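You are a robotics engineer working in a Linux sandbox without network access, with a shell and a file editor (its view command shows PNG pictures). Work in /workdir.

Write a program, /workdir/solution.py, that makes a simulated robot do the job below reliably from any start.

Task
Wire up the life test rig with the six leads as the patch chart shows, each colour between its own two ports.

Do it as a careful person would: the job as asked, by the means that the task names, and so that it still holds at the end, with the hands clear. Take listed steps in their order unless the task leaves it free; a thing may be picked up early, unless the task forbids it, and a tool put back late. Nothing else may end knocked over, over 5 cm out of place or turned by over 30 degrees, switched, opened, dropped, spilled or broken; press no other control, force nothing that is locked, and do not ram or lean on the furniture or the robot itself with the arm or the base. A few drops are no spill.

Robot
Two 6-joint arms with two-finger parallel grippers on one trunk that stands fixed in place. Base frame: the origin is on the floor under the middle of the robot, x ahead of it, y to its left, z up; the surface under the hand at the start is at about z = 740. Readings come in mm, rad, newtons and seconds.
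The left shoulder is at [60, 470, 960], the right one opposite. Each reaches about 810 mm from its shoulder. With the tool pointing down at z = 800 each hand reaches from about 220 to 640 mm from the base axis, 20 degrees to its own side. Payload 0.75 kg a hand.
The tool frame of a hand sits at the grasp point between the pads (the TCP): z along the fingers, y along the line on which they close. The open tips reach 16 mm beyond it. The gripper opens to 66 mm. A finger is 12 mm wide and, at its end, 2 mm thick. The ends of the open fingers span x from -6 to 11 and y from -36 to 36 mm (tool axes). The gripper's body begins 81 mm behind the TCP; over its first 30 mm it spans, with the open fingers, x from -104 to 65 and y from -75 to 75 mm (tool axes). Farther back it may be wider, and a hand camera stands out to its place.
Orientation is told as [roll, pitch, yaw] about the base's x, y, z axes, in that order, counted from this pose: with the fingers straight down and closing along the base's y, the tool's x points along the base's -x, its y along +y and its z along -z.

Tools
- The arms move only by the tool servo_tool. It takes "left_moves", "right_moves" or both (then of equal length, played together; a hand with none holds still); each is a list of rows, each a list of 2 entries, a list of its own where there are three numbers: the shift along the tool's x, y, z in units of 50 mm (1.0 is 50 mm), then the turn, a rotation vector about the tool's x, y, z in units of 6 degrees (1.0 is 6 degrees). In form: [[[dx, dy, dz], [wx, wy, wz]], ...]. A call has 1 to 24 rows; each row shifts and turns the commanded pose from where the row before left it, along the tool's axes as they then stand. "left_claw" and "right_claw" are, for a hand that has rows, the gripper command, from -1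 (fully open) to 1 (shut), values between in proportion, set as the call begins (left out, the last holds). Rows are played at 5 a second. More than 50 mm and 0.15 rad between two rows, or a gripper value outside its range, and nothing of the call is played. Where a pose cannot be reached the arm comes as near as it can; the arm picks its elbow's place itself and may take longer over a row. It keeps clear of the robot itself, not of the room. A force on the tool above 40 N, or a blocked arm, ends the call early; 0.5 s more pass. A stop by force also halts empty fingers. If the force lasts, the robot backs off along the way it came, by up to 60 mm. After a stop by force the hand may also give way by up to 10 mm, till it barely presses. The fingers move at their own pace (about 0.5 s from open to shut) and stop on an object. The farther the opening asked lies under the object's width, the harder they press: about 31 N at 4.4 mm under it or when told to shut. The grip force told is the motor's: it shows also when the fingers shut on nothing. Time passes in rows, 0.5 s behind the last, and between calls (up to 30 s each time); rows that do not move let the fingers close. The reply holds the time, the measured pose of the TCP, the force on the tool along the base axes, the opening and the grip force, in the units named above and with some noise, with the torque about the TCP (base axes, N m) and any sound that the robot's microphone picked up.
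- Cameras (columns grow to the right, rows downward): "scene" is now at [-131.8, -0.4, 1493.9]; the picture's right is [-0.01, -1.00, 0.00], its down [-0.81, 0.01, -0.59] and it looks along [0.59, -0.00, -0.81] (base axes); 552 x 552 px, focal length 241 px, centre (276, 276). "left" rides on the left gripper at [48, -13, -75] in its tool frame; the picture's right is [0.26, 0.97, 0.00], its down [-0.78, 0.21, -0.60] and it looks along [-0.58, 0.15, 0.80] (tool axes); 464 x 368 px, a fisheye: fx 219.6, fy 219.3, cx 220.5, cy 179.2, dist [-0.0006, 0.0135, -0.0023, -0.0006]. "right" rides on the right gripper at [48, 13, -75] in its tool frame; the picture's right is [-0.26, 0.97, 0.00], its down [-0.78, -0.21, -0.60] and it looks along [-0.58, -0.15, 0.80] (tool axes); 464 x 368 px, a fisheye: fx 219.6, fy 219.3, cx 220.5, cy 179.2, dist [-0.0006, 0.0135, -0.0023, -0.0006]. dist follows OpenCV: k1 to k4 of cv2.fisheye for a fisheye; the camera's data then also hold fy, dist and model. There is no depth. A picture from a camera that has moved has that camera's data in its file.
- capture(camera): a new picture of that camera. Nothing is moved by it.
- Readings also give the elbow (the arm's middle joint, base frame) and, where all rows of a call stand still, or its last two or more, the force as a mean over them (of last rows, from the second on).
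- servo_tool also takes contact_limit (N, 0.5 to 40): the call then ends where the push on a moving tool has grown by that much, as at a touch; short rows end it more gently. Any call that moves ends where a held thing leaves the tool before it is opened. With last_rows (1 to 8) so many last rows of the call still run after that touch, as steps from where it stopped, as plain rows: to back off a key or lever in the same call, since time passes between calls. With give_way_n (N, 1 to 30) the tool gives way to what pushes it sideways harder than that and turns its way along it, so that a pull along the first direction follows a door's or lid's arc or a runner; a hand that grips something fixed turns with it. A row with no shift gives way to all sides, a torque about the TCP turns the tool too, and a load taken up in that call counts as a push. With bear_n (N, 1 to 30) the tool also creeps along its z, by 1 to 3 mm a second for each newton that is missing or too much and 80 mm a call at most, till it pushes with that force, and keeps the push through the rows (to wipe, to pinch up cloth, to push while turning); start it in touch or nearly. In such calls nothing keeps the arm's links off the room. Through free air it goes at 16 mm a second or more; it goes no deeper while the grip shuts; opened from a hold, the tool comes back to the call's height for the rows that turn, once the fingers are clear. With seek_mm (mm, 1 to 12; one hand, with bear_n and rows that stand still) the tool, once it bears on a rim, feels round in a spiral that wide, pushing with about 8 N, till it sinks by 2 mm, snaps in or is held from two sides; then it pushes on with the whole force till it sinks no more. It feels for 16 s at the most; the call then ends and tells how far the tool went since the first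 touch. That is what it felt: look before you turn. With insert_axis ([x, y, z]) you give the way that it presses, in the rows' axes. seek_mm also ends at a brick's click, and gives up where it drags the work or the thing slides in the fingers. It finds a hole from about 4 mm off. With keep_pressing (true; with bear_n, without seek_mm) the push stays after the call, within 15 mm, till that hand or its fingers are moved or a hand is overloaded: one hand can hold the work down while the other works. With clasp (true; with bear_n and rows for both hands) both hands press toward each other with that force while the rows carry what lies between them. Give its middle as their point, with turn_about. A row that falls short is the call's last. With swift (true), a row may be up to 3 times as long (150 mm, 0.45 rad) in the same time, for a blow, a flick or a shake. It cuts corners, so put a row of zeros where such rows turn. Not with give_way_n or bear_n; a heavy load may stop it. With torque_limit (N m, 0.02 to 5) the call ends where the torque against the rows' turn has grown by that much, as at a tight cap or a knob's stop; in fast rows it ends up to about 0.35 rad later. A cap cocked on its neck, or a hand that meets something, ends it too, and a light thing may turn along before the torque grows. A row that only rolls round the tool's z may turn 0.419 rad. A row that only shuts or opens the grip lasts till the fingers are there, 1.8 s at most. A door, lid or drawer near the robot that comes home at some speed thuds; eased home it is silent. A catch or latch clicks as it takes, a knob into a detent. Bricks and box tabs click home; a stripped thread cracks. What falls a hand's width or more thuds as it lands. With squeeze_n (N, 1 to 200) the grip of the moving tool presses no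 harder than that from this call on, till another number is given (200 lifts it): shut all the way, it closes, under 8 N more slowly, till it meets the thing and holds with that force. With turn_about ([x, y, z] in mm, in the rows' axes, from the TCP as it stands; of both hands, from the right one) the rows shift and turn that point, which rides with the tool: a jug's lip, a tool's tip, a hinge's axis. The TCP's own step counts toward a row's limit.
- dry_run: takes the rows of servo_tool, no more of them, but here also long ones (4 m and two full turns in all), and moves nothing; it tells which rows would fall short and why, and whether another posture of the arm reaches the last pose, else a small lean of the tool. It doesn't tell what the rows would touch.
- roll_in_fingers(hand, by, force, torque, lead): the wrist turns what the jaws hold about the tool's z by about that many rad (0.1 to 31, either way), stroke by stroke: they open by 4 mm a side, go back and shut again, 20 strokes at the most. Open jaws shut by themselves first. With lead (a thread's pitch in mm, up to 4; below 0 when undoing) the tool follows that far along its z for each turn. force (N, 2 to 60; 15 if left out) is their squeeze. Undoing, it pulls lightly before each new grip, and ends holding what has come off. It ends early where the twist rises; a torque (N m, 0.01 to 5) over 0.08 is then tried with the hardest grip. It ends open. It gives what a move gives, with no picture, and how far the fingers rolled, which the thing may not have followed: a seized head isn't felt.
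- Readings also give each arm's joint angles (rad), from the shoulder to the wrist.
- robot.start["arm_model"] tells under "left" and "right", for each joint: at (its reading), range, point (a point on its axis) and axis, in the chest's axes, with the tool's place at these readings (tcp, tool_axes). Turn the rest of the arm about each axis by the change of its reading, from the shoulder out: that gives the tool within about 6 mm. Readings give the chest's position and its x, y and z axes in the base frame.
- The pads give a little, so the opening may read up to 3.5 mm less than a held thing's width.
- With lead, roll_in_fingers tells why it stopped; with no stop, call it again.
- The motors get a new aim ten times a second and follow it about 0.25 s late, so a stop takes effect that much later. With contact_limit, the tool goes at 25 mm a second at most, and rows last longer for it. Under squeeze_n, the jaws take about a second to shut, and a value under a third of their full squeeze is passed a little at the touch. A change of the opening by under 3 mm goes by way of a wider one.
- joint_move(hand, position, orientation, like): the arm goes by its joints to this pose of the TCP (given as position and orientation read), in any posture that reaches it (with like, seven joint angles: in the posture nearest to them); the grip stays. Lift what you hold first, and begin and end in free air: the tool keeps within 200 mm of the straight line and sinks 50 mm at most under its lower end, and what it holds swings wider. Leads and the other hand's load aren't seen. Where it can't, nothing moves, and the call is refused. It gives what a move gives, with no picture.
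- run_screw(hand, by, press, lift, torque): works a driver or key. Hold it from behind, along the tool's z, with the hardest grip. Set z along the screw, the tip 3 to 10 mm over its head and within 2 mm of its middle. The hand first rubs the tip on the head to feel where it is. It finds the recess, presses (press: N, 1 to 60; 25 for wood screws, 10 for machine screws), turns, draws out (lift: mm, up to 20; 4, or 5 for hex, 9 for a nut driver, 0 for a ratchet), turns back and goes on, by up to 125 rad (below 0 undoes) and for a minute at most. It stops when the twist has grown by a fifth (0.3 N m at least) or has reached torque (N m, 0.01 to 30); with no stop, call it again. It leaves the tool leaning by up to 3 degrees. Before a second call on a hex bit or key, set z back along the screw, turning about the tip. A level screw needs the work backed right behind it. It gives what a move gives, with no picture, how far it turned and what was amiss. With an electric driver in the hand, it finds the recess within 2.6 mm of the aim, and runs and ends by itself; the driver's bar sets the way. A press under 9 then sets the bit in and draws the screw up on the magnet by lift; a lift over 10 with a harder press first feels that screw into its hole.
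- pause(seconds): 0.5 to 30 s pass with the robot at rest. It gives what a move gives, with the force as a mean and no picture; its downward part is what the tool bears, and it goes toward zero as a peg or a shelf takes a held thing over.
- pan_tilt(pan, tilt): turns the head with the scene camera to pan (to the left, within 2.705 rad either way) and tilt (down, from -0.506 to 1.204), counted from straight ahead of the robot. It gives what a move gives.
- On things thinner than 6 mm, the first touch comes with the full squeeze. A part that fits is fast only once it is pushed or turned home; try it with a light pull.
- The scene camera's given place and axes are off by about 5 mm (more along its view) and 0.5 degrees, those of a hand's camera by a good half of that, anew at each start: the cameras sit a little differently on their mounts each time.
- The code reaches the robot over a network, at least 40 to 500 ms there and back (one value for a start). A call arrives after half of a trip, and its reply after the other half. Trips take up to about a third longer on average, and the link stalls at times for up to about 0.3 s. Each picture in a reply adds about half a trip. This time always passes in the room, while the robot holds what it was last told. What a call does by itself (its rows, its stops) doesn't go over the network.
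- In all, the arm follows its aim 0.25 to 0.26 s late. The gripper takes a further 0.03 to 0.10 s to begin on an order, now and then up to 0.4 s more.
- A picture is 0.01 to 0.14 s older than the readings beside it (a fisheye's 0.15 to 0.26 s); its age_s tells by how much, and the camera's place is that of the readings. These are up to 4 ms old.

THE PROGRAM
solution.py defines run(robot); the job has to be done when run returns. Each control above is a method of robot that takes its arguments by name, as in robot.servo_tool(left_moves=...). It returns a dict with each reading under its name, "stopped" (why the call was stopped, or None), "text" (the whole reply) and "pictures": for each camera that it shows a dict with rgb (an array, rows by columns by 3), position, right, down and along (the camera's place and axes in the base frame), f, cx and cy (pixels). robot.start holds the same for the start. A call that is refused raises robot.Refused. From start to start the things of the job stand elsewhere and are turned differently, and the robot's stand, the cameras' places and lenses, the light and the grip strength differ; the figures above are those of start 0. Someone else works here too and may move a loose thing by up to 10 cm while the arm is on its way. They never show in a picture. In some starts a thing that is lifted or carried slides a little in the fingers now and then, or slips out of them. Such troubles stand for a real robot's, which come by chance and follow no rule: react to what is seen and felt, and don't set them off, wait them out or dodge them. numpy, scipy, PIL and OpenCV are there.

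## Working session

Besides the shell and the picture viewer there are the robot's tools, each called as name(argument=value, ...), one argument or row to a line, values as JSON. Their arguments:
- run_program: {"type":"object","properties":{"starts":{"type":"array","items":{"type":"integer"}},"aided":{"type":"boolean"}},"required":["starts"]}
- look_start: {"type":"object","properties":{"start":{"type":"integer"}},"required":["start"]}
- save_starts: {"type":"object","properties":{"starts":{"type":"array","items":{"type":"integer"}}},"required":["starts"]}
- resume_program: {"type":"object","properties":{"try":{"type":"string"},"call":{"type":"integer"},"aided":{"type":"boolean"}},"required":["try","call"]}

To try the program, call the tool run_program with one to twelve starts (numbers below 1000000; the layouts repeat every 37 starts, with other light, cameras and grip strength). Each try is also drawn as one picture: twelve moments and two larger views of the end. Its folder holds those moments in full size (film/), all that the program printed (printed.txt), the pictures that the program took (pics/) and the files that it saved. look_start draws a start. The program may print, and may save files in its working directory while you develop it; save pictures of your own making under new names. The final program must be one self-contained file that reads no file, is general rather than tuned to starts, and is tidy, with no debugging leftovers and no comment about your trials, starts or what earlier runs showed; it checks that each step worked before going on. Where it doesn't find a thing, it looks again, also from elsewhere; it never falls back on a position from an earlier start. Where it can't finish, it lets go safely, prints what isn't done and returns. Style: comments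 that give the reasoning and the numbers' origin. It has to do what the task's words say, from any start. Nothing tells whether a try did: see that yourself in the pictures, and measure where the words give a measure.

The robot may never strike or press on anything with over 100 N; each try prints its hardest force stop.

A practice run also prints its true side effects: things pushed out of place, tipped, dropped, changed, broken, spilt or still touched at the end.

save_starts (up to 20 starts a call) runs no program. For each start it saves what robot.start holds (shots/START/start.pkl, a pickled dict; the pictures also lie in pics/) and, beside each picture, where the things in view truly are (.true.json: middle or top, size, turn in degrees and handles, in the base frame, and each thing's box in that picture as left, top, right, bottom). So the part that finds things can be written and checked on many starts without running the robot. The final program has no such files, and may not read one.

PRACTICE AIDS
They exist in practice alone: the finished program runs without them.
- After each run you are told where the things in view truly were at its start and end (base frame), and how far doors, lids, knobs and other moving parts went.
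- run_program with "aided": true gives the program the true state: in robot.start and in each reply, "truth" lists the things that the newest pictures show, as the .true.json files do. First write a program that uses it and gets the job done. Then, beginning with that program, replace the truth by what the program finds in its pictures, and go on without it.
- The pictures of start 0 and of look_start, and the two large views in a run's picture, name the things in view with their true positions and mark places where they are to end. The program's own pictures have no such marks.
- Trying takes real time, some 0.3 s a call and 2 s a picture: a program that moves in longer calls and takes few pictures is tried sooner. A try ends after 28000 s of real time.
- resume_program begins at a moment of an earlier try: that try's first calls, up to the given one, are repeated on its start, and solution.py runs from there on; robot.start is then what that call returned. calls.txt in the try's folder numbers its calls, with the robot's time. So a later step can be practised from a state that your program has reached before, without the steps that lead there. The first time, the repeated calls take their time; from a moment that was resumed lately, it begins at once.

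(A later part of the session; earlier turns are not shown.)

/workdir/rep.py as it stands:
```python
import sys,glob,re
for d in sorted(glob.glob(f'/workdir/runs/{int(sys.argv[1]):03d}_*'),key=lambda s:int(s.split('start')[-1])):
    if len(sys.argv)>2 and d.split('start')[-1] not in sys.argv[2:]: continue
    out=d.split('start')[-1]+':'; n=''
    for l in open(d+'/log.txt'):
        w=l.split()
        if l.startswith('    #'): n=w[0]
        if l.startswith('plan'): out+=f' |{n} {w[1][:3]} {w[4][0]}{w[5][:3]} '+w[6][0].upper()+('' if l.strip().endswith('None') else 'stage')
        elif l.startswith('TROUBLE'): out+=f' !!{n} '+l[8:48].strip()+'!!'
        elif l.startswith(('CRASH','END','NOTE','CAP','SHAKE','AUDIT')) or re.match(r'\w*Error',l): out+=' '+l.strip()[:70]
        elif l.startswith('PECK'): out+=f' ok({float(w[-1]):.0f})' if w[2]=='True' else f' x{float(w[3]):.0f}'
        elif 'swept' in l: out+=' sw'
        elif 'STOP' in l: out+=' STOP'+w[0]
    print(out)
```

```bash
cd /workdir && cat src/c_box.py src/d_survey.py src/e_plug.py
```

```text
class Box:
    """One of the three units. Its own axes: x to the back, y to the left, origin mid-panel."""

    def __init__(self, name, size, pitch, row, ports, ink):
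        self.name, self.size, self.ink = name, np.array(size, float), ink
        middle = (len(ports) - 1) / 2
        self.ports = {p: np.array([row, (middle - i) * pitch, 0.0]) for i, p in enumerate(ports)}
        self.pose = np.zeros(3)  # x, y and yaw
        # A mark is a word, a port or a display: letters under 2.5 mm apart run together.
        words = cv2.dilate((ink > 0.5).astype(np.uint8), np.ones((1, int(2.5 * INK_SCALE)), np.uint8))
        self.marks = []
        for x, y, w, h, _ in cv2.connectedComponentsWithStats(words)[2][1:]:
            centre = (np.array(ink.shape) / 2 - [y + h / 2, x + w / 2]) / INK_SCALE
            self.marks.append((np.r_[centre, 0.0], np.array([h + 5 * INK_SCALE, w + 2.5 * INK_SCALE, 0]) / 2 / INK_SCALE))

    @property
    def top(self):
        return TABLE + self.size[2]

    def to_base(self, points, pose=None):
        x, y, yaw = self.pose if pose is None else pose
        return np.asarray(points) @ rot_z(yaw).T + [x, y, self.top]

    def to_own(self, points):
        return (np.asarray(points) - [*self.pose[:2], self.top]) @ rot_z(self.pose[2])

    def port(self, name):
        return self.to_base(self.ports[name])

    def distance(self, points):
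        """How far points lie outside the box's outline, seen from above (negative inside)."""
        over = np.abs(self.to_own(points)[..., :2]) - self.size[:2] / 2
        return norm(np.maximum(over, 0), axis=-1) + np.minimum(over.max(-1), 0)

    def ink_at(self, own):
        place = (np.array(self.ink.shape) - 1) / 2 - own[..., :2] * INK_SCALE
        return cv2.remap(self.ink, place[..., ::-1].astype(np.float32), None, cv2.INTER_LINEAR)


def vertex(a, b, c):
    return float(np.clip((a - c) / (2 * (a - 2 * b + c) - 1e-9), -0.5, 0.5))


def peak_of(score, y, x):
    """The place of a local maximum, to a fraction of a pixel."""
    return np.array([x + vertex(*score[y, x - 1:x + 2]), y + vertex(*score[y - 1:y + 2, x])])


RING = np.array([[a, b, 0] for a in (-1, 0, 1) for b in (-1, 0, 1) if a or b], float)


def match_marks(view, boxes, reach, keep=1):
    """Look for each mark within `reach` pixels of where this view should show it.

    Gives (box, the mark's place on it, pixel, correlation), for up to `keep` places a mark.
    A mark that a finger, a lead or a plug covers correlates badly and drops out.
    """
    border = reach + 2
    grey = cv2.copyMakeBorder(cv2.GaussianBlur(view.grey(), (0, 0), 0.6), *[border] * 4, cv2.BORDER_REPLICATE)
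    found = []
    for box in boxes:
        if view.position[2] < box.top + 15:
            continue
        for centre, half in box.marks:
            outline = view.pixels(box.to_base(centre + RING * half))
            if not view.shows(outline, 1).all() or min(cv2.minAreaRect(outline.astype(np.float32))[1]) < 4.5:
                continue
            (x0, y0), (x1, y1) = np.floor(outline.min(0)).astype(int), np.ceil(outline.max(0)).astype(int) + 1
            fine = 2 if (x1 - x0) * (y1 - y0) > 900 else 4
            grid = np.meshgrid(*[(np.arange(a * fine, b * fine) + 0.5) / fine - 0.5 for a, b in ((x0, x1), (y0, y1))])
            own = box.to_own(view.on_level(np.stack(grid, -1), box.top))
            inside = np.all(np.abs(own - centre)[..., :2] < half[:2], -1).astype(np.float32)
            patch, mask = (cv2.resize(a, (x1 - x0, y1 - y0), interpolation=cv2.INTER_AREA)
                           for a in (box.ink_at(own) * inside, inside))
            patch = 1 - cv2.GaussianBlur(patch, (0, 0), 0.85, borderType=cv2.BORDER_CONSTANT)
            area = grey[y0 + 1:y1 + 2 * border - 1, x0 + 1:x1 + 2 * border - 1]
            score = cv2.matchTemplate(area, patch, cv2.TM_CCOEFF_NORMED, mask=(mask > 0.7).astype(np.float32))
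            score = np.nan_to_num(score, nan=0, posinf=0, neginf=0)
            tops = (score == cv2.dilate(score, np.ones((5, 5)))) & (score > 0.62) & (score < 1.001)
            places = sorted(np.argwhere(tops[1:-1, 1:-1]) + 1, key=lambda p: -score[p[0], p[1]])
            for y, x in places[:keep]:
                pixel = view.pixels(box.to_base(centre)) + peak_of(score, y, x) - (reach + 1)
                found.append((box, centre, pixel, float(score[y, x])))
    return found


def pixel_error(correlation):
    """A clean match is good to a quarter pixel; a partly covered one to about one."""
    return 0.2 + 3.0 * (1 - np.asarray(correlation))


def solve(residuals, spread, start=None, rounds=8, scale=2.0):
    """Least squares with a Gaussian prior round zero, in which outliers count less and less.

    `residuals` gives one row per observation, in units of its error; `spread` holds the
    prior's standard deviations. Gives the solution and its covariance.
    """
    spread = np.asarray(spread, float)
    x = np.zeros(len(spread)) if start is None else np.array(start, float) / spread
    for k in range(rounds):
        r = residuals(x * spread)
        jac = np.stack([(residuals((x + 1e-3 * e) * spread) - r) / 1e-3 for e in np.eye(len(x))], -1)
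        width = scale * max(1, 2 ** (rounds - 4 - k))
        weight = 1 / (1 + (r * r).mean(1) / width ** 2)
        info = np.einsum("n,nki,nkj->ij", weight, jac, jac) + np.eye(len(x))
        x = x - np.linalg.solve(info, np.einsum("n,nki,nk->i", weight, jac, r) + x)
    return x * spread, np.linalg.inv(info) * np.outer(spread, spread)


def common_turn(view, found, tolerance):
    """The turn of the camera that most matches agree on, tried from pairs of them."""
    want = unit(np.array([b.to_base(c) for b, c, _, _ in found]) - view.position)
    seen = view.rays([f[2] for f in found])
    mark = np.unique(want.round(6), axis=0, return_inverse=True)[1].ravel()
    worth = np.array([f[3] for f in found]) - 0.5
    best, answer = 0, None
    pairs = np.argwhere(np.triu((np.abs(np.arccos(np.clip(want @ want.T, -1, 1)) - np.arccos(np.clip(seen @ seen.T, -1, 1)))
                                 < tolerance) & (want @ want.T < np.cos(0.12))))
    for pair in sorted(pairs, key=lambda p: -worth[p].sum())[:600]:
        u, _, vt = np.linalg.svd(want[pair].T @ seen[pair])
        turn = u @ np.diag([1, 1, np.linalg.det(u @ vt)]) @ vt
        fit = worth * np.maximum(0, 1 - (norm(seen @ turn.T - want, axis=1) / tolerance) ** 2)
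        total = ndimage.maximum(fit, mark, np.unique(mark)).sum()
        if total > best and np.trace(turn) > 1 + 2 * np.cos(0.3):
            best, answer = total, (vector_of(turn), [f for f, w in zip(found, fit) if w > 0])
    return answer


def locate(view, boxes, shift, turn, trust=None):
    """Correct a view's pose by the print on the boxes.

    `shift` and `turn` tell how far off the pose may be. Gives the corrected view, the matches
    that bear it out and the pose's covariance, or None. With `trust`, marks on other boxes than
    that one count less, because the boxes' places are known less well than their print.
    """
    spread = np.r_[[shift] * 3, [turn] * 3]
    reach = int(view.focal[0] * (2.5 * turn + 2 * shift / 120)) + 3
    found = match_marks(view, boxes, min(reach, 60), keep=3)
    agreed = common_turn(view, found, 0.02 + shift / 400) if len(found) > 2 else None
    if agreed is None:
        return None
    change, found = np.r_[0, 0, 0, agreed[0]], agreed[1]
    for reach in (7, 3, 2, 0):
        if len(found) < 3:
            return None
        points = np.array([b.to_base(c) for b, c, _, _ in found])
        pixels = np.array([f[2] for f in found])
        error = pixel_error([f[3] for f in found])[:, None]
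        error = error + np.array([[0.4 * (trust is not None and f[0] is not trust)] for f in found])
        change, cov = solve(lambda c: (view.moved(c).pixels(points) - pixels) / error, spread, change)
        if reach:
            found = match_marks(view.moved(change), boxes, reach)
    view = view.moved(change)
    found = [f for f, miss in zip(found, norm(view.pixels(points) - pixels, axis=1)) if miss < 1.5]
    return (view, found, cov) if len(found) >= 4 else None


def level_grid(centre, half, z, step):
    """Points of a level rectangle, laid out as a map: x up, y to the left."""
    xs, ys = (c + np.arange(h, -h - 1e-6, -step) for c, h in zip(centre, half))
    return np.stack(np.broadcast_arrays(xs[:, None], ys[None, :], float(z)), -1)


def spot_box(view, box, around=(520, 0, 0), reach=(200, 380, 0.6), step=2.5):
    """Find a box's panel in a picture of the head camera, within `reach` of a pose. Gives the correlation and the pose."""
    grid = level_grid(around[:2], np.add(reach[:2], step * (box.size[1] / 2 // step + 12)), box.top, step)
    seen = np.log(view.sample(view.grey(), grid) + 10)
    # Only the print is compared, not the light that falls on it.
    seen = seen - cv2.GaussianBlur(seen, (0, 0), 12 / step)
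    best = (-1.0, None)
    patch = level_grid((0, 0), [step * (box.size[1] / 2 // step + 12)] * 2, 0, step / 4)
    for yaw in around[2] + np.arange(-reach[2], reach[2] + 0.01, 0.03):
        own = patch @ rot_z(yaw)
        over = (np.abs(own[..., :2]) - box.size[:2] / 2).max(-1)
        # Ink gives back about a fifth of the panel's light, what lies round it about half; the
        # camera's pixels are about 4 mm wide there.
        light = np.where(over < 0, 1 - 0.8 * box.ink_at(own), 0.5).astype(np.float32)
        light = np.log(cv2.GaussianBlur(light, (0, 0), 2.6 * 4 / step)[::4, ::4])
        light, mask = light - cv2.GaussianBlur(light, (0, 0), 12 / step), (over < 3)[::4, ::4].astype(np.float32)
        score = np.nan_to_num(cv2.matchTemplate(seen, light, cv2.TM_CCOEFF_NORMED, mask=mask), nan=0, posinf=0, neginf=0)
        y, x = np.unravel_index(score.argmax(), score.shape)
        if best[0] < score[y, x] < 1:
            best = (float(score[y, x]), np.r_[grid[y + len(light) // 2, x + len(light) // 2, :2], yaw])
    return best
class Survey:
    """The boxes' poses and both arms' errors, fitted together to the print seen by the hands."""

    def __init__(self, boxes, arms):
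        self.boxes, self.arms, self.sights = boxes, arms, []
        self.first = np.array([b.pose for b in boxes])
        self.estimate = np.zeros(3 * len(boxes) + len(arms) * len(ARM_SPREAD))

    def add(self, arm, view, found):
        owners = np.array([self.boxes.index(f[0]) for f in found])
        own, pixels = np.array([f[1] for f in found]), np.array([f[2] for f in found])
        points = np.array([b.to_base(c) for b, c, _, _ in found])
        # Beyond the fitted errors a camera's pose scatters by about 1 mm and 0.3 degrees, which
        # moves all marks of one picture together.
        scatter = np.stack([(view.moved(d).pixels(points) - view.pixels(points)).ravel()
                            for d in np.diag([1.0] * 3 + [0.005] * 3)], -1)
        cov = np.diag(np.repeat(pixel_error([f[3] for f in found]), 2) ** 2) + scatter @ scatter.T
        self.sights.append((arm, arm.q.copy(), view.picture, owners, own, pixels, np.linalg.inv(np.linalg.cholesky(cov))))

    def split(self, x):
        return self.first + x[:self.first.size].reshape(-1, 3), x[self.first.size:].reshape(len(self.arms), -1)

    def misses(self, x):
        poses, errors = self.split(x)
        rows = []
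        for arm, q, picture, owners, own, pixels, whiten in self.sights:
            points = np.stack([b.to_base(own, p) for b, p in zip(self.boxes, poses)])[owners, np.arange(len(own))]
            seen = arm.view(picture, q, errors[self.arms.index(arm)]).pixels(points)
            rows.append((whiten @ (seen - pixels).ravel()).reshape(-1, 2))
        return np.concatenate(rows)

    def fit(self, rounds=8):
        # The head camera placed the boxes to about 10 mm and 3 degrees.
        spread = np.r_[np.tile([10, 10, 0.05], len(self.boxes)), np.tile(ARM_SPREAD, len(self.arms))]
        self.estimate = solve(self.misses, spread, self.estimate, rounds)[0]
        poses, errors = self.split(self.estimate)
        for box, pose in zip(self.boxes, poses):
            box.pose = pose
        for arm, error in zip(self.arms, errors):
            arm.error = error
# ---------------------------------------------------------------------------
# Plugs lying about. Measured in close pictures: a pin of 14 x 4 mm, a body of
# 30 x 13 x 13 mm and a tail of 10 mm, on a cable 4 mm thick.
# ---------------------------------------------------------------------------
PIN, BODY, THICK = 14.0, 30.0, 13.0
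# log(red / green) and log(blue / green) of each plastic against the mat. Shade leaves them alone.
HUES = {"red": (1.1, 0.0), "yellow": (0.3, -0.95), "blue": (-0.45, 0.75), "green": (-0.65, -0.3), "grey": (0.13, 0.08)}


class Plug:
    """A plug lying flat: the middle of its body and the direction of its pin."""

    def __init__(self, colour, place, angle, score):
        self.colour, self.place, self.angle, self.score = colour, np.array(place, float), angle, score

    @property
    def tip(self):
        return self.place + (BODY / 2 + PIN) * heading(self.angle)


def colour_evidence(rgb, seen, step, pixel):
    """For each lead's colour, a map of how much a level view looks like it (0 to 1)."""
    light = np.log(cv2.GaussianBlur(rgb, (0, 0), 0.6) + 6)
    hue = light[..., [0, 2]] - light[..., 1:2]
    hue -= np.median(hue[seen], axis=0)
    maps = {}
    for colour, direction in HUES.items():
        size, (u, v) = norm(direction), unit(np.array(direction))
        maps[colour] = np.clip((hue @ [u, v] - 1.2 * np.abs(hue @ [-v, u]) - min(0.04, 0.12 * size)) / (0.85 * size), 0, 1)
    # White and black share the hue of grey, and are lighter and no lighter than the mat round them.
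    plain = maps.pop("grey") * np.clip(1.3 - 3 * np.max(list(maps.values()), axis=0), 0, 1)
    grey = light.mean(2)
    grey = np.where(seen, grey, np.median(grey[seen]))
    grey = (grey - cv2.medianBlur((grey * 45).astype(np.uint8), 2 * int(22 / step) + 1) / 45).astype(np.float32)
    maps["white"] = np.clip((grey - 0.05) / 0.7, 0, 1) * np.minimum(2 * plain, 1)
    # The cameras' sharpening draws a dark line, two pixels wide, round light things.
    halo = cv2.dilate(cv2.GaussianBlur(grey, (0, 0), 2.5 / step), np.ones([2 * int(2.5 * pixel / step) + 1] * 2))
    maps["black"] = plain * np.clip(0.6 - 3 * grey, 0, 1) * np.clip(2.2 - 3 * halo, 0, 1)
    return {colour: (m * seen).astype(np.float32) for colour, m in maps.items()}


def plug_pattern(angle, step, blur, colour):
    """Maps centred on a plug's body: its shape, the part that counts, and the room before its pin."""
    own = level_grid((0, 0), [step * (44 // step)] * 2, 0, step / 2) @ rot_z(angle)
    s, t = own[..., 0], np.abs(own[..., 1])
    behind = -s - BODY / 2
    shape = (np.abs(s) < BODY / 2) & (t < THICK / 2 + 0.5) | (behind > 0) & (t < np.maximum(4 - 0.15 * behind, 2))
    # The steel pin has the hue of the white and black plugs.
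    shape = shape + {"white": 0.5, "black": 0.3}.get(colour, 0) * ((s > BODY / 2) & (s < BODY / 2 + PIN) & (t < 2))
    shape = cv2.GaussianBlur(shape.astype(np.float32), (0, 0), 2 * blur / step)
    maps = shape, (s > -40) & (s < 34) & (t < 13 + blur), (s > 28) & (s < 42) & (t < 5)
    return [m[::2, ::2].ravel().astype(np.float32) for m in maps]


class Ground:
    """A level patch of a picture, as a map of the leads' colours. `cover` hides parts of it."""

    def __init__(self, view, centre, half, cover, level=TABLE):
        z = level + THICK / 2
        self.pixel = norm(np.r_[centre[:2], z] - view.position) / view.focal[0]
        self.step = float(np.clip(0.7 * self.pixel, 1.0, 2.2))
        self.grid = level_grid(centre[:2], np.add(half, 44), z, self.step)
        self.seen = view.shows(view.pixels(self.grid), 2)
        coarse = self.grid[1::2, 1::2]
        # The camera's place is known to about 3 mm.
        hidden = np.any([solid.hides(view.position, coarse, 3.0) for solid in cover], axis=0).astype(np.uint8)
        self.seen &= cv2.resize(hidden, self.seen.shape[::-1], interpolation=cv2.INTER_NEAREST) == 0
        self.seen[0, 0] = True
        self.evidence = colour_evidence(view.sample(view.rgb, self.grid).astype(np.float32), self.seen, self.step, self.pixel)

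    def at(self, image, points):
        cells = (self.grid[0, 0, :2] - np.asarray(points)[..., :2]) / self.step
        return ndimage.map_coordinates(image, np.moveaxis(cells, -1, 0), order=1, mode="nearest")

    def clutter(self, points, blur, but=None):
        """How much of the ground round these points is covered by leads."""
        leads = np.max([m for colour, m in self.evidence.items() if colour != but], axis=0)
        return self.at(cv2.GaussianBlur(np.clip(2 * leads - 0.3, 0, 1), (0, 0), blur / self.step), points)

    def plugs(self, colour):
        """The plugs of a colour that lie here, the likeliest first."""
        evidence, step = self.evidence[colour], self.step
        angles = np.arange(0, 2 * np.pi, rad(10))
        shape, mask, room = np.stack([plug_pattern(a, step, 0.5 + 0.55 * self.pixel, colour) for a in angles], -1)
        edge = int(44 // step)
        windows = [np.lib.stride_tricks.sliding_window_view(m, [2 * edge + 1] * 2) for m in (evidence, self.seen.astype(np.float32))]
        places = np.argwhere(cv2.GaussianBlur(evidence, (0, 0), 4 / step)[edge:-edge, edge:-edge] > 0.2)
        scores = np.zeros((len(angles), *evidence.shape), np.float32)
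        for part in np.array_split(places, len(places) // 500 + 1):
            e, v = (w[part[:, 0], part[:, 1]].reshape(len(part), len(mask)) for w in windows)
            # Correlation over the seen part only. A match counts less if it is faint, if it is half
            # hidden, or if it goes on beyond the pin, as a cable or a crack does.
            count, sum_e, sum_s = v @ mask + 1, e @ mask, v @ (shape * mask)
            together = e @ (shape * mask) - sum_e * sum_s / count
            spread_e = np.maximum(e ** 2 @ mask - sum_e ** 2 / count, 0) + 0.002 * count
            spread_s = np.maximum(v @ (shape ** 2 * mask) - sum_s ** 2 / count, 1)
            strength = np.maximum(together / spread_s, 1e-3)
            shown = np.minimum(sum_s / (shape * mask).sum(0), count / mask.sum(0) + 0.2)
            goes_on = e @ room / (v @ room + 1) / strength
            scores[:, part[:, 0] + edge, part[:, 1] + edge] = (
                together / np.sqrt(spread_e * spread_s) * np.minimum(strength / 0.45, 1) ** 0.5
                * np.minimum(shown + 0.1, 1) * np.clip(1.05 - 0.6 * goes_on, 0.7, 1)).T
        best, found = scores.max(0), []
        for y, x in np.argwhere((best == cv2.dilate(best, np.ones([2 * int(9 / step) + 1] * 2))) & (best > 0.45)):
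            k = scores[:, y, x].argmax()
            around = scores[np.arange(k - 1, k + 2) % len(angles), y - 1:y + 2, x - 1:x + 2].max(axis=(1, 2))
            angle = angles[k] + rad(10) * vertex(*around)
            place = self.grid[0, 0] - step * np.r_[peak_of(best, y, x)[::-1], 0]
            found.append(Plug(colour, place, wrap(angle), float(best[y, x])))
        found.sort(key=lambda plug: -plug.score)
        # A weaker match that overlaps a plug is that plug's tail or pin.
        return [p for i, p in enumerate(found) if not any(
            np.all(np.abs((p.place - o.place) @ rot_z(o.angle))[:2] < [32, 10]) for o in found[:i])]


def front_edge(view, start):
    """Where the bench's dark rim, or the robot's stand before it, ends the ground in front of x = start."""
    grid = level_grid((start - 160, 0), (160, 250), TABLE, 4.0)
    rows = np.median(view.sample(view.grey(), grid), axis=1)
    dark = np.flatnonzero(rows[4:] < 0.72 * rows[:-4])
    return grid[dark[0] + 3 if len(dark) else 20, 0, 0]
```

```bash
cd /workdir && cat src/f_chart.py src/g_hand.py src/h_held.py; python rep.py 27; python st_peck.py 27
```

```text
# ---------------------------------------------------------------------------
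# The patch chart: an A3 sheet that leans back by 30 degrees. On it, u runs to
# the left from the middle and v up from the lower edge. Each row holds a bar in
# the lead's colour and, for each end, a stripe in the box's colour and a dark
# label with the port's name.
# ---------------------------------------------------------------------------
SHEET, LEAN = np.array([420.0, 297.0]), rad(30)
ROWS = 242.0 - 43 * np.arange(6)
LABELS, LABEL_SIZE, STRIPES = (66.0, -176.0), np.array([50.0, 31.0]), (200.0, -42.0)
# log(red, green, blue) of the bars against the paper.
BARS = {"red": (-0.3, -1.2, -1.2), "green": (-1.0, -0.4, -0.85), "blue": (-1.1, -0.75, -0.25),
        "yellow": (0.0, -0.1, -0.75), "black": (-1.5, -1.5, -1.5), "white": (0.05, 0.05, 0.05)}
# How much a box's stripe darkens the paper's red and blue.
STRIPE_SHADE = {"battery": (-0.3, -0.3), "sample": (-0.1, -0.25), "counter": (-0.75, -0.5)}


def sheet_grid(centre, half, step):
    """Places (u, v) of a rectangle on the sheet, laid out as one reads it."""
    return np.stack(np.meshgrid(*[c + np.arange(h, -h - 1e-6, -step) for c, h in zip(centre, half)]), -1)


def on_sheet(pose, places):
    axes = rot_z(pose[2]) @ rot_y(LEAN)
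    return places @ axes[:, 1:].T + [pose[0], pose[1], TABLE]


def chart_pattern(view, step=5.0):
    """The picture and the sheet's layout, both with even light taken out, and the layout's places."""
    grey = np.log(view.grey() + 10)
    places = sheet_grid((0, 160), (230, 155), step)
    u, v = places[..., 0], places[..., 1]
    label = (np.abs(u[..., None] - LABELS).min(-1) < LABEL_SIZE[0] / 2) & (np.abs(v[..., None] - ROWS).min(-1) < LABEL_SIZE[1] / 2)
    title = (np.abs(u - 5) < 195) & (np.abs(v - 283) < 11)
    pattern = ((np.abs(u) < SHEET[0] / 2) & (v < SHEET[1] + 5)) - label * 1.0 - title * 0.4
    pattern = cv2.GaussianBlur(pattern.astype(np.float32), (0, 0), 0.7)
    return cv2.GaussianBlur(grey, (0, 0), 0.7) - cv2.GaussianBlur(grey, (0, 0), 8), pattern - cv2.GaussianBlur(pattern, (0, 0), 32 / step), places


def spot_chart(view, behind, step=5.0):
    """Find the chart by the pattern of its labels. Gives the correlation and (x, y, yaw) of its foot."""
    grey, pattern, places = chart_pattern(view, step)
    band, best = sheet_grid((0, 160), (630, 155), step), (-1.0, None)
    for x, yaw in itertools.product(behind[0] + np.arange(0, 260, 12), np.arange(-0.35, 0.36, 0.05)):
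        pose = np.array([x, behind[1], yaw])
        score = cv2.matchTemplate(view.sample(grey, on_sheet(pose, band)), pattern, cv2.TM_CCOEFF_NORMED)[0]
        if score.max() > best[0]:
            best = (score.max(), pose + (400 - step * score.argmax()) * heading(yaw + np.pi / 2))
    fit = minimize(lambda p: -np.corrcoef(view.sample(grey, on_sheet(p, places)).ravel(), pattern.ravel())[0, 1], best[1],
                   method="Nelder-Mead", options={"initial_simplex": best[1] + np.r_[np.zeros((1, 3)), np.diag([5, 4, 0.02])], "maxfev": 120})
    return -fit.fun, fit.x


def label_of(box, port, blur):
    """How a port's label should look, a pixel to the mm: the panel's word, as large as fits."""
    centre, half = min(box.marks, key=lambda mark: norm(mark[0] - box.ports[port] - [-22, 0, 0]))
    word = box.ink_at(centre + level_grid((0, 0), half[:2], 0, 0.25))
    x, y, w, h = cv2.boundingRect((word > 0.5).astype(np.uint8))
    scale = min(43 / w, 22 / h)
    move = np.array([[scale, 0, 24.5 - scale * (x + w / 2 - 0.5)], [0, scale, 15 - scale * (y + h / 2 - 0.5)]])
    label = cv2.warpAffine(cv2.GaussianBlur(word, (0, 0), 0.5 / scale), move, (50, 31))
    return cv2.GaussianBlur(np.pad(label, 8, constant_values=1), (0, 0), blur)[10:-10, 10:-10]


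def chart_evidence(view, pose, boxes):
    """How well each row's bar fits each colour, and each end's label and stripe each port."""
    light = np.log(view.rgb.astype(np.float32) + 8)

    def patch(centre, half):
        return view.sample(light, on_sheet(pose, sheet_grid(centre, half, 1.0)))

    def shade(centre, half, beside):
        return np.mean(patch(centre, half), (0, 1)) - np.median(patch(np.add(centre, beside), half), (0, 1))

    bars = np.array([shade((0, v), (25, 3), (0, 21)) for v in ROWS])
    colours = -norm(bars[:, None] - np.array(list(BARS.values())), axis=2)
    pixel = norm(on_sheet(pose, SHEET * [0, 0.5]) - view.position) / view.focal[0]
    labels = [[label_of(box, port, k * pixel) for k in (0.45, 0.7)] for box in boxes for port in box.ports]
    shades = np.array([STRIPE_SHADE[box.name] for box in boxes for _ in box.ports])
    ports = []
    for v, (u, stripe) in itertools.product(ROWS, zip(LABELS, STRIPES)):
        seen = np.exp(patch((u, v), LABEL_SIZE / 2 + 4).mean(2))
        words = [max(cv2.matchTemplate(seen, t, cv2.TM_CCOEFF_NORMED).max() for t in pair) for pair in labels]
        ports.append(words - 0.3 * norm(shade((stripe, v + 12), (1, 2), (-25, 0))[[0, 2]] - shades, axis=1))
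    return colours, np.array(ports)


def best_match(scores):
    """The best one-to-one matching of rows to columns, and its lead over the next best."""
    rows, columns = linear_sum_assignment(scores, maximize=True)
    others = []
    for cell in zip(rows, columns):
        barred = scores.copy()
        barred[cell] = -1e3
        others.append(barred[linear_sum_assignment(barred, maximize=True)].sum())
    return columns, scores[rows, columns].sum() - max(others)
# ---------------------------------------------------------------------------
# The hand, and what stands in its way.
# ---------------------------------------------------------------------------
FINGERTIP = 16.0  # beyond the TCP
# A lying plug is taken with the hand leaning back over its cable. At 37 degrees the bracket on
# the hand's back clears the bench then, and the camera clears the panels once the plug is upright.
TILT = rad(37)
JAWS = 27  # opening for a plug: 7 mm to spare a side, and the next plug lies 25 mm off
HOVER = 40  # from this height the hand takes its last look at a plug and comes straight down


@functools.lru_cache(None)
def hand_shape(sign, opening):
    """The hand's convex parts in its own axes, and points spread over them.

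    Fingers, camera, rail, motor and bracket, as measured in pictures of one hand by the other.
    """
    finger = np.r_[corners((-6, 7), (0, 2), (FINGERTIP,)), corners((-21, 21), (2, 24), (-32,)),
                   corners((-30, 30), (2, 29), (-62,)), corners((-22, 22), (4, 29), (-85,))] + [0, opening / 2, 0]
    parts = [finger, finger * [1, -1, 1], corners((42, 66), (13 * sign - 10, 13 * sign + 10), (-93, -73)),
             corners((-32, 30), (-77, 77), (-112, -79)), corners((-36, 30), (-36, 36), (-235, -112)),
             corners((-110, -32), (-26, 26), (-148, -96))]
    cloud = np.array([a + (b - a) * t for part in parts for a, b in itertools.combinations(part, 2) for t in np.linspace(0, 1, 7)])
    solids = [Solid(part) for part in parts]
    # Only points on the parts' edges matter, and one for each 8 mm of them.
    cloud = cloud[np.any([(np.abs(solid.heights(cloud)) < 0.01).sum(1) * (solid.gap(cloud) < 0.01) > 1 for solid in solids], axis=0)]
    return solids, np.concatenate([*parts, cloud[np.unique(np.round(cloud / 8), axis=0, return_index=True)[1]]])


class Fingers:
    """What a hand's own fingers hide from its camera."""

    def __init__(self, arm):
        self.tcp, self.axes = arm.pose()
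        self.parts = hand_shape(arm.sign, round(arm.reading("opening")))[0][:2]

    def hides(self, eye, points, margin):
        eye, points = (eye - self.tcp) @ self.axes, (points - self.tcp) @ self.axes
        return np.any([part.hides(eye, points, margin) for part in self.parts], axis=0)


class Socket:
    """A port, the colour that the chart gives it, and whether its plug is in."""

    def __init__(self, box, name):
        self.box, self.name, self.colour, self.filled = box, name, None, False

    def __str__(self):
        return f"{self.colour} lead in {self.box.name} {self.name}"

    @property
    def place(self):
        return self.box.port(self.name)

    def outline(self):
        """Points on a plug that stands here."""
        return self.place + np.r_[corners((-6.5, 0, 6.5), (-6.5, 0, 6.5), (15, BODY)), corners((-3, 3), (-3, 3), (BODY + 10,))]


class Bench:
    """The boxes, their sockets, the chart and the robot's own stand."""

    def __init__(self, boxes):
        self.boxes, self.chart, self.solids = boxes, None, []
        self.sockets = [Socket(box, name) for box in boxes for name in box.ports]

    def rebuild(self):
        self.solids = [Solid(box.to_base(corners(*[(-d / 2, d / 2) for d in box.size[:2]], (-box.size[2], 0)))) for box in self.boxes]
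        # The chart is placed by the head camera alone, so it is taken 15 mm nearer and wider.
        sheet = on_sheet(self.chart - [15, 0, 0], corners((-SHEET[0] / 2 - 15, SHEET[0] / 2 + 15), (0, SHEET[1] + 15), (0,))[:, :2])
        self.solids.append(Solid(np.r_[sheet, sheet * [1, 1, 0] + TABLE * UP]))
        # The robot's stand is 95 mm higher than the bench and ends 175 mm ahead of its middle.
        self.solids.append(Solid(corners((-300, 180), (-800, 800), (600, 838))))

    def clearance(self, arm, tcp, axes, opening):
        """How far a hand in one or many poses stays from boxes, chart, stand and the plugs that are in."""
        parts, cloud = hand_shape(arm.sign, opening)
        cloud = tcp[..., None, :] + cloud @ np.swapaxes(axes, -1, -2)
        points = [box.to_base(corners(*[(-d / 2, d / 2) for d in box.size[:2]], (0,))) for box in self.boxes]
        points = (np.concatenate(points + [s.outline() for s in self.sockets if s.filled]) - tcp[..., None, :]) @ axes
        return np.min([solid.gap(cloud).min(-1) for solid in self.solids] + [part.gap(points).min(-1) for part in parts], axis=0)


class Grip:
    """A plug in the fingers: its pin's tip and direction in the tool's axes."""

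    def __init__(self, tip, along):
        self.tip, self.along = np.array(tip, float), unit(np.array(along, float))


class Grasp:
    """A way to take a lying plug: the fingertips stand on the bench on either side of its middle. The camera
    is on the pin's side (turn 0) or the cable's (turn pi), and the hand leans away from the camera by `tilt`."""

    def __init__(self, arm, turn=0.0, tilt=TILT):
        self.arm, self.turn, self.tilt, self.axes = arm, turn, tilt, tool_axes(np.pi + turn, tilt)
        self.for_plugging = turn == 0 and tilt == TILT

    def pose(self, place, angle, lift=0.0):
        axes = np.stack([heading(angle), heading(angle + np.pi / 2), heading(angle) * 0 + UP], -1) @ self.axes
        # A leaning finger stands on its corner, 6 mm off its middle.
        return place - FINGERTIP * axes[..., 2] + (6 * abs(np.sin(self.tilt)) - THICK / 2 + lift) * UP, axes

    def joints(self, plug, lift):
        q, reached = self.arm.joints_for(*self.pose(plug.place, plug.angle, lift), spare=0)
        if not reached:
            raise Trouble("the plug lies out of reach")
        return q

    def possible(self, bench, places, angles, spare=SPARE, room=6):
        """For which of these lying plugs the arm reaches this grasp, with room for the hand on its way down."""
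        poses = [self.pose(np.array(places), np.array(angles), lift) for lift in (0, HOVER)]
        (low, low_ok), (high, high_ok) = (self.arm.joints_for(*pose, spare) for pose in poses)
        fits = low_ok & high_ok & (norm(high - low, axis=1) < 1)
        for tcp, axes in poses:
            for part in np.array_split(np.flatnonzero(fits), fits.sum() // 200 + 1):
                fits[part] = bench.clearance(self.arm, tcp[part], axes[part], JAWS) > room
        return fits

    def grip(self, plug, tcp, axes):
        """The grip that the hand gets on a plug if it closes in this pose."""
        # That the fingertips stand on the bench fixes the height better than the readings do. Plugs
        # seen seated in their ports show that they then sit 2.9 mm farther up the pads than drawn.
        height = self.pose(plug.place, plug.angle)[0][2] - 2.9
        return Grip((plug.tip - np.r_[tcp[:2], height]) @ axes * [1, 0, 1], heading(plug.angle) @ axes * [1, 0, 1])


def upright_posture(bench, arm, socket):
    """The best joint angles for pushing a plug into a socket; None if there are none."""
    grasp, plug = Grasp(arm), Plug(None, np.zeros(3), 0.0, 1.0)
    grip, best = grasp.grip(plug, *grasp.pose(plug.place, plug.angle)), (None, -np.inf)
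    for yaw in np.arange(-1.2, 1.21, 0.08):
        axes = tool_axes(yaw, TILT - np.pi / 2)
        q, reached = arm.joints_for(socket.place - axes @ grip.tip, axes)
        if reached:
            room = bench.clearance(arm, *arm.pose(arm.bring(q, grip.tip, socket.place - PIN * UP)), 20)
            # A bent elbow and a bent wrist are steadier; a straight wrist spins the forearm at the least change of pose.
            merit = min(room, 7) / 2 + 4 * min(q[2], 1.1) + 4 * min(q[4], 0.6) - 0.3 * abs(q[3]) - 0.5 * abs(yaw - socket.box.pose[2])
            # The cables rise straight out of the plugs that are in, and should not be pressed.
            for stub in ((s.place + np.outer((60, 80, 100), UP) - arm.pose(q)[0]) @ axes for s in bench.sockets if s.filled):
                merit -= max(25 - min(part.gap(stub).min() for part in hand_shape(arm.sign, 20)[0]), 0) / 25
            if room > 2 and max(abs(q[3]), abs(q[5])) < 2.6 and merit > best[1]:
                best = (q, merit)
    return best[0]
def held_edges(near):
    """Stretches of a held plug's outline, as seen from the side `near` of the fingers' middle plane.

    Points count along the plug from its tip, across it, and toward the camera; the body's edges are
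    rounded by about 1 mm. Gives the points and a weight for each stretch.
    """
    edges = [((-14.5, a, 6), (-14.5, b, 6), 1.0) for a, b in ((-5, -2), (2, 5))]
    edges += [((-43.7, a, 6), (-43.7, b, 6), 0.6) for a, b in ((-5.3, -4), (4, 5.3))]
    edges += [((-0.2, -0.7, 0), (-0.2, 0.7, 0), 0.7)]
    for side in (-1, 1):
        rim = (6.1 * side, -5 * side * near)
        edges += [((a, *rim), (b, *rim), 0.7) for a, b in ((-16, -22), (-24, -32), (-35, -42))]
        edges += [((-3, 1.8 * side, 0), (-10, 1.8 * side, 0), 1.0), ((-46, 3.3 * side, 0), (-53, 2.6 * side, 0), 0.5)]
    return np.array([np.linspace(a, b, 7) for a, b, _ in edges]), np.array([edge[2] for edge in edges])


def measure_grip(view, tcp, axes, grip, slack):
    """Where the plug sits in the fingers, from its outline; `slack` is how far it may lie off, along and
    across itself. Its distance from the camera stays as it is. Gives the grip and the outline's contrast."""
    frame = np.array([grip.along, [0, 1, 0], unit(np.cross([0, 1, 0], grip.along))])
    points, weights = held_edges(np.sign(((view.position - tcp) @ axes - grip.tip)[1]))
    points = tcp + (grip.tip + points @ frame) @ axes.T
    lines = unit(view.pixels(points[:, -1]) - view.pixels(points[:, 0]))
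    light = cv2.GaussianBlur(view.rgb.astype(np.float32), (0, 0), 0.7)
    step = 0.25
    shifts = level_grid((0, 0), step * np.round(np.add(slack, step) / step), 0, step)
    where = points.reshape(-1, 3) + shifts.reshape(-1, 1, 3) @ frame @ axes.T
    # Slopes are averaged with their signs, so that print behind the plug cancels out.
    right, down = (view.sample(cv2.Sobel(light, cv2.CV_32F, 1 - k, k) / 8, where).reshape(-1, *points.shape).mean(2) for k in (0, 1))
    score = (np.sqrt(norm(right * lines[:, 1:] - down * lines[:, :1], axis=2) + 1) @ weights / weights.sum()).reshape(shifts.shape[:2])
    likely = (score * (1 - 0.06 * np.sum((shifts[..., :2] / slack) ** 2, -1)))[1:-1, 1:-1]
    y, x = np.add(np.unravel_index(likely.argmax(), likely.shape), 1)
    shift = shifts[0, 0] - step * np.r_[peak_of(score, y, x)[::-1], 0]
    return Grip(grip.tip + shift @ frame, grip.along), float(score[y, x])
1: |#37 bla bNEG Rstage |#63 bla bNEG L ok(-0) |#97 bla cCOM Lstage |#115 bla cCOM L ok(-0) |#147 whi c1 R ok(-1) |#182 whi sC Rstage |#200 whi sC R ok(-1) CAP END 4 t 424.30 cpu 45.84
7: |#37 bla bNEG Rstage |#60 bla bNEG Lstage STOP#76 |#83 bla bNEG L ok(-0) |#117 bla cCOM L x0 x0 x-0 ok(-0) |#176 whi c1 R ok(0) |#208 whi sC Rstage |#226 whi sC R ok(0) |#260 yel c2 Lstage CAP END 4 t 420.20 cpu 52.67
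9: |#36 bla bNEG Lstage |#58 bla bNEG L ok(-0) |#93 bla cCOM Lstage |#111 bla cCOM L ok(-0) |#143 whi c1 Rstage |#169 whi c1 R ok(-1) |#202 whi sC R ok(0) CAP END 4 t 422.80 cpu 48.41
12: |#33 bla bNEG Rstage |#59 bla bNEG Lstage |#80 bla bNEG L x1 ok(-0) |#126 bla cCOM Lstage |#144 bla cCOM L x0 ok(-1) |#182 whi c1 R ok(-1) |#215 whi sC Rstage |#233 whi sC R x-1 ok(-1) CAP END 4 t 421.20 cpu 49.70
027_start1 l battery N 4 [ 0.6 -0.2] [ 1.2  0.8 -2.1] ok 3 9 14 14 | st -0.5 
027_start1 l counter C 4 [-0.   0.2] [ 0.7  1.5 -1.4] ok 7 14 14 | st -0.4 
027_start1 r counter 1 4 [ 0.5  0.4] [ 0.1  0.2 -2.7] ok 7 9 10 14 14 | st -0.7 
027_start1 r sample C  3 [ 0.2  0.7] [-0.4 -0.3 -3.1] ok 9 14 14 | st -1.0 
27_start12 l battery N 3 [-0.   0.8] [ 2.4  3.4 -0.2] XX 0 1 | st 14.3 
27_start12 l counter C 1 [-0.2 -0.3] [ 0.4 -1.3 -0.1] XX 0 0 | st 13.9 
27_start12 r counter 1 5 [-0.6 -0.5] [-1.3  0.1 -2.7] ok 9 15 16 | st -1.2 
27_start12 r sample C  2 [-0.4  0.2] [ 0.1 -0.5  0.9] XX -1 -1 | st 14.1 
027_start7 l battery N 3 [-0.8  0.5] [ 0.5  1.6 -0.8] ok 1 7 11 13 14 | st -0.4 
027_start7 l counter C 3 [ 0.2  0.4] [ 1.6  3.1 -0.1] XX 0 0 | st 14.7 
027_start7 r counter 1 3 [-0.2  0.3] [-0.5 -0.3 -1.8] ok 8 14 15 | st 0.0 
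027_start7 r sample C  4 [-0.5  0.1] [-0.4 -1.4 -1.2] ok 3 8 14 14 | st 0.0 
027_start9 l battery N 5 [-0.3  0.2] [ 0.5  1.9 -0.6] ok 2 9 14 14 | st -0.1 
027_start9 l counter C 4 [-0.2  0.6] [-0.7  1.2 -3.7] ok 9 14 14 | st -0.5 
027_start9 r counter 1 4 [-0.3  0.5] [-1.6  0.2 -4.9] ok 12 17 18 | st -1.4 
027_start9 r sample C  3 [-0.3 -0.7] [-0.4 -1.1 -0.8] ok 3 8 14 14 | st 0.3 
l 11 [ 1.3  1.2] [ 0.7  0.9]
r 4 [-0.  -0.6] [ 0.8  0.8]
```

```bash
cd /workdir && cat lg.py sh.py; python lg.py 27_7 58 84 all; grep -h -E "adrift|out of reach|MOVED|FAST|eased|TROUBLE" runs/027_*/log.txt | head -20
```

```text
import sys,glob,re
# lg.py RUN_START from to [all]: log lines between call numbers
r,s=sys.argv[1].split('_'); a,b=int(sys.argv[2]),int(sys.argv[3]); n=0
for l in open(f'/workdir/runs/{int(r):03d}_start{s}/log.txt'):
    m=re.match(r'    #(\d+)',l)
    if m: n=int(m[1])
    if a<=n<=b and (len(sys.argv)>4 or ' n=' not in l or 'STOP' in l or 'heard' in l): print(l.rstrip()[:200])
import sys,glob,pickle,cv2,numpy as np
from sheet import sheet
def rundir(r):
    if '_' in r: a,b=r.split('_'); return f'/workdir/runs/{int(a):03d}_start{b}'
    return glob.glob(f'/workdir/runs/{int(r):03d}_*')[0]
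def pics(r):
    out=[]; f=open((r if r.startswith(('/','runs')) else rundir(r))+'/pics.pkl','rb')
    while True:
        try: out.append(pickle.load(f))
        except Exception: return out
def dec(p): p=dict(p); p['rgb']=cv2.imdecode(p['rgb'],1); return p
if __name__=='__main__':
    from lib0 import project
    sc=float(sys.argv[1]); cols=int(sys.argv[2]); ims=[]
    for a in sys.argv[3:]:
        if '_' in a: P=pics(a); r=a; continue
        for i in (range(*map(int,a.split(':'))) if ':' in a else [int(a)]):
            if i>=len(P): break
            p=dec(P[i]); im=p['rgb']
            if p['cam']=='scene':
                c=project(p,[400,50,780]).astype(int); im=cv2.resize(im[c[1]-95:c[1]+55,c[0]-95-30:c[0]+95+30],(464,int(464*150/250)),interpolation=cv2.INTER_CUBIC)
            else: im=im[::-1,::-1]
            im=cv2.resize(im,None,fx=sc,fy=sc,interpolation=cv2.INTER_CUBIC)
            cv2.putText(im,f"{r} {i%len(P)} {p['cam'][0]} {p['tag']}",(5,14),0,0.5,(255,255,0),2); ims.append(im)
    sheet(ims,cols)
    #58 [126.7] l n=21 (269 16.0 883) F (2.00 -2.00 4.0) op 66.10
    #59 [127.5] l n=1 (268 15.7 881) F (2.00 -4.0 4.0) op 66.10
    #60 pic 13 left inspect
inspect left (244 37.2 746) [[(228 41.2) 3.08 0.79]]
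staging 29.30
plan black lead in battery NEG left (228 41.2) 3.08 -0.17 [(284 317) -3.14 left]
    #61 [133.9] l n=22 (229 47.7 797) F (2.00 -2.00 4.0) op 27.20
    #62 [134.7] l n=1 (229 47.6 795) F (1.00 -2.00 5.0) op 27.20
    #63 pic 14 left hover
hover [[(4.5 -0.67) -0.05 0.73]]
    #64 [136.0] l n=2 (224 47.5 774) F (-4.0 11.0 5.0) op 27.20
    #65 [136.7] l n=1 (225 45.4 765) F (-0.00 -1.00 5.0) op 27.20
    #66 [138.1] l n=4 (225 46.0 757) F (1.00 -2.00 19.0) op 28.10
    #67 [138.9] l n=1 (225 46.1 757) F (3.0 -6.0 6.0) op 27.90
touch (-0.15 0.74 0.51)
    #68 [139.8] l n=1 (225 46.4 757) F (1.00 -3.0 3.0) op 11.90
landing 43.21
    #69 [145.0] l n=22 (235 23.5 1195) F (1.00 -1.00 -6.0) op 11.80
    #70 [148.5] l n=14 (593 228 1186) F (-14.0 7.0 -9.0) op 11.80
    #71 pic 15 scene hang
    #72 [154.1] l n=24 (335 320 944) F (1.00 -0.00 4.0) op 11.90
    #73 [155.7] l n=5 (334 320 799) F (2.00 -1.00 6.0) op 11.90
    #74 [157.1] l n=4 (284 322 778) F (9.0 -4.0 -7.0) op 11.90
    #75 [158.1] l n=2 (280 323 764) F (1.00 1.00 5.0) op 11.90
    #76 [159.7] l n=4 (280 322 758) F (-1.00 -0.00 6.0) op 11.80 STOP stopped in row 4 (left hand): the force on the tool passed its limit at 40 N (the readings are from after the
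    #77 [160.4] l n=1 (280 322 758) F (-1.00 1.00 -1.00) op 11.90
touch (1.38 0.00 0.52)
    #78 [161.4] l n=1 (281 322 758) F (3.0 -1.00 -4.0) op 26.60
    #79 [162.8] l n=4 (286 321 802) F (-3.0 0.00 -9.0) op 26.70
== black
    #80 [168.2] l n=24 (311 318 940) F (-9.0 6.0 -2.00) op 66.10
    #81 [169.2] l n=2 (314 316 885) F (1.00 -2.00 5.0) op 66.10
    #82 [169.9] l n=1 (313 316 884) F (2.00 0.00 5.0) op 66.10
    #83 pic 16 left inspect
inspect left (284 317 746) [[(288 319) 3.13 0.90]]
plan black lead in battery NEG left (288 319) 3.13 0.65 None
    #84 [172.6] l n=7 (292 324 796) F (-10.0 2.00 3.0) op 26.90
```

```bash
cd /workdir && for s in 1 7 9 12; do echo "--- $s"; grep -E "^(plan|land at|landing|staging|inspect|lay|scene)|hang" runs/027_start$s/log.txt | cut -c1-170; done
```

```text
--- 1
scene black [[(260 -146) -0.05 0.89] [(260 -109) -0.07 0.88] [(406 360) -0.13 0.61] [(359 333) -0.49 0.61] [(253 421) 2.31 0.55]]
inspect right (260 -146 746) [[(255 -149) 3.14 0.91] [(256 -111) 3.12 0.81]]
staging 291.75
plan black lead in battery NEG right (255 -149) 3.14 0.65 [(269 186) 1.57 left]
landing 8.79
    #50 pic 13 scene hang
inspect left (269 186 746) [[(270 188) 1.60 0.83]]
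plan black lead in battery NEG left (270 188) 1.60 0.65 None
landing 121.10
land at (489 426 746)
    #76 pic 17 scene hang
inspect left (489 426 746) [[(502 373) 1.75 0.75]]
staging 173.25
plan black lead in counter COM left (502 373) 1.75 0.17 [(409 386) 1.05 left]
inspect left (409 386 746) [[(404 393) 1.21 0.76]]
plan black lead in counter COM left (404 393) 1.21 0.65 None
scene white [[(263 -263) 2.58 0.92] [(285 -232) 2.55 0.90]]
inspect right (263 -263 746) [[(261 -266) 2.60 0.95] [(282 -233) 2.59 0.94] [(331 -262) -0.53 0.49] [(310 -294) -0.53 0.48]]
plan white lead in counter 1 right (261 -266) 2.60 0.65 None
landing 18.44
land at (329 -274 746)
    #160 pic 31 scene hang
inspect right (329 -274 746) [[(361 -240) -2.50 0.90]]
staging 67.86
plan white lead in sample C right (361 -240) -2.50 0.17 [(289 -214) -2.62 right]
inspect right (289 -214 746) [[(290 -212) -2.81 0.96]]
plan white lead in sample C right (290 -212) -2.81 0.65 None
--- 7
scene black [[(332 -272) -2.67 0.86] [(313 -239) -2.59 0.82] [(417 214) -0.69 0.58] [(365 200) -2.97 0.55]]
inspect right (332 -272 746) [[(326 -267) -2.73 0.88] [(311 -235) -2.67 0.79]]
staging 678.53
plan black lead in battery NEG right (326 -267) -2.73 0.17 [(244 37.2) -3.14 left]
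landing 229.63
    #48 pic 12 scene hang
inspect left (244 37.2 746) [[(228 41.2) 3.08 0.79]]
staging 29.30
plan black lead in battery NEG left (228 41.2) 3.08 -0.17 [(284 317) -3.14 left]
landing 43.21
    #71 pic 15 scene hang
inspect left (284 317 746) [[(288 319) 3.13 0.90]]
plan black lead in battery NEG left (288 319) 3.13 0.65 None
landing 112.58
land at (304 297 746)
    #96 pic 19 scene hang
inspect left (304 297 746) [[(301 235) -1.17 0.74]]
plan black lead in counter COM left (301 235) -1.17 0.65 None
scene white [[(345 -375) 2.99 0.93] [(350 -337) 2.98 0.89] [(277 576) -1.60 0.72] [(331 619) -1.63 0.71] [(550 -402) 0.13 0.62]]
inspect right (345 -375 746) [[(338 -371) 2.97 0.97] [(344 -333) 2.96 0.88]]
plan white lead in counter 1 right (338 -371) 2.97 0.65 None
landing 84.10
land at (284 -363 746)
    #189 pic 35 scene hang
inspect right (284 -363 746) [[(360 -311) -2.28 0.96]]
staging 140.61
plan white lead in sample C right (360 -311) -2.28 0.17 [(324 -363) -2.88 right]
inspect right (324 -363 746) [[(326 -358) -2.39 0.90] [(375 -314) 0.71 0.54]]
plan white lead in sample C right (326 -358) -2.39 0.65 None
scene yellow [[(372 410) 3.11 0.80] [(361 374) 3.11 0.77] [(446 -528) 3.04 0.52] [(640 -528) 3.01 0.50] [(483 -528) 0.12 0.48]]
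inspect left (372 410 746) [[(379 414) 2.81 0.96] [(366 378) 2.81 0.96] [(417 361) -0.33 0.49]]
staging 684.29
plan yellow lead in counter 2 left (379 414) 2.81 0.17 [(244 57) -3.14 right]
landing 64.92
--- 9
scene black [[(321 -131) -0.56 0.89] [(343 -100) -0.52 0.86] [(369 364) 2.98 0.73] [(447 363) 0.19 0.67] [(244 399) 3.09 0.60]]
inspect right (321 -131 746) [[(320 -124) 2.50 0.87] [(342 -92) 2.50 0.84]]
staging 77.70
plan black lead in battery NEG left (320 -124) 2.50 -0.44 [(491 436) -1.83 left]
landing 284.73
    #48 pic 12 scene hang
inspect left (491 436 746) [[(483 445) -1.84 0.90]]
plan black lead in battery NEG left (483 445) -1.84 0.65 None
landing 178.32
land at (431 456 746)
    #71 pic 16 scene hang
inspect left (431 456 746) [[(433 398) 1.94 0.93]]
staging 222.13
plan black lead in counter COM left (433 398) 1.94 0.17 [(471 436) 2.88 left]
inspect left (471 436 746) [[(479 433) 2.55 0.84]]
plan black lead in counter COM left (479 433) 2.55 0.65 None
scene white [[(481 -276) -2.80 0.92] [(467 -239) -2.84 0.89] [(560 -259) 2.96 0.67] [(646 -229) 0.00 0.66] [(687 -257) 1.53 0.56]]
inspect right (481 -276 746) [[(474 -271) -2.83 0.92] [(464 -234) -2.82 0.80] [(545 -225) 3.13 0.47]]
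staging 6.28
plan white lead in counter 1 right (474 -271) -2.83 0.17 [(431 -244) 2.09 right]
landing 161.04
    #154 pic 29 scene hang
inspect right (431 -244 746) [[(466 -329) 3.13 0.45]]
scene white [[(436 -248) 2.49 0.92] [(624 -358) -0.41 0.92] [(488 -332) -1.21 0.71] [(548 -336) -0.04 0.58] [(438 -403) -0.48 0.58]]
inspect right (436 -248 746) [[(434 -245) 2.44 0.92] [(475 -331) -1.38 0.51] [(520 -330) -0.01 0.50]]
plan white lead in counter 1 right (434 -245) 2.44 0.65 None
landing 64.93
land at (331 -244 746)
    #182 pic 35 scene hang
inspect right (331 -244 746) [[(363 -241) -2.57 0.90]]
plan white lead in sample C right (363 -241) -2.57 0.65 None
--- 12
scene black [[(479 -87) -2.71 0.87] [(470 -49.1) 0.47 0.83] [(237 -270) -1.35 0.56] [(248 70) 0.32 0.50] [(243 494) 0.74 0.49]]
inspect right (479 -87 746) [[(480 -85) -2.66 0.92] [(463 -49.0) -2.73 0.86] [(556 -94) -0.82 0.68]]
staging 262.03
plan black lead in battery NEG right (480 -85) -2.66 0.17 [(340 12.1) 2.88 left]
landing 66.87
    #46 pic 11 scene hang
inspect left (340 12.1 746) [[(346 14.2) 2.82 0.95] [(271 32.1) 0.68 0.58]]
staging 34.11
plan black lead in battery NEG left (346 14.2) 2.82 0.17 [(340 352) -2.09 left]
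landing 59.20
    #70 pic 14 scene hang
inspect left (340 352 746) [[(331 351) -1.89 0.93] [(267 303) 0.10 0.60] [(260 272) -0.48 0.50] [(268 325) -0.20 0.49]]
plan black lead in battery NEG left (331 351) -1.89 0.65 None
landing 126.83
land at (380 392 746)
    #93 pic 18 scene hang
inspect left (380 392 746) []
scene black [[(432 329) 1.61 0.85] [(237 -266) -1.38 0.68] [(236 -349) 1.41 0.55] [(557 254) -1.73 0.50] [(248 -172) -0.47 0.49]]
inspect left (432 329 746) [[(431 327) 1.73 0.94]]
staging 104.58
plan black lead in counter COM left (431 327) 1.73 0.17 [(360 352) -3.14 left]
inspect left (360 352 746) [[(364 350) 2.67 0.93] [(276 311) 1.22 0.56] [(276 280) 0.70 0.47]]
plan black lead in counter COM left (364 350) 2.67 0.65 None
scene white [[(426 -191) 2.95 0.93] [(437 -155) 2.81 0.93] [(255 -204) -0.39 0.81] [(632 -228) -0.76 0.64] [(256 -277) 1.79 0.60]]
inspect right (426 -191 746) [[(429 -153) 2.81 0.96] [(420 -190) 2.94 0.93] [(511 -215) -0.35 0.53]]
plan white lead in counter 1 right (429 -153) 2.81 0.65 None
landing 173.63
land at (420 -228 746)
    #195 pic 36 scene hang
inspect right (420 -228 746) [[(477 -193) -2.32 0.91]]
staging 115.85
plan white lead in sample C right (477 -193) -2.32 0.17 [(420 -208) -1.57 right]
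inspect right (420 -208 746) [[(421 -223) -2.46 0.96] [(493 -175) -2.45 0.49]]
plan white lead in sample C right (421 -223) -2.46 0.65 None
```

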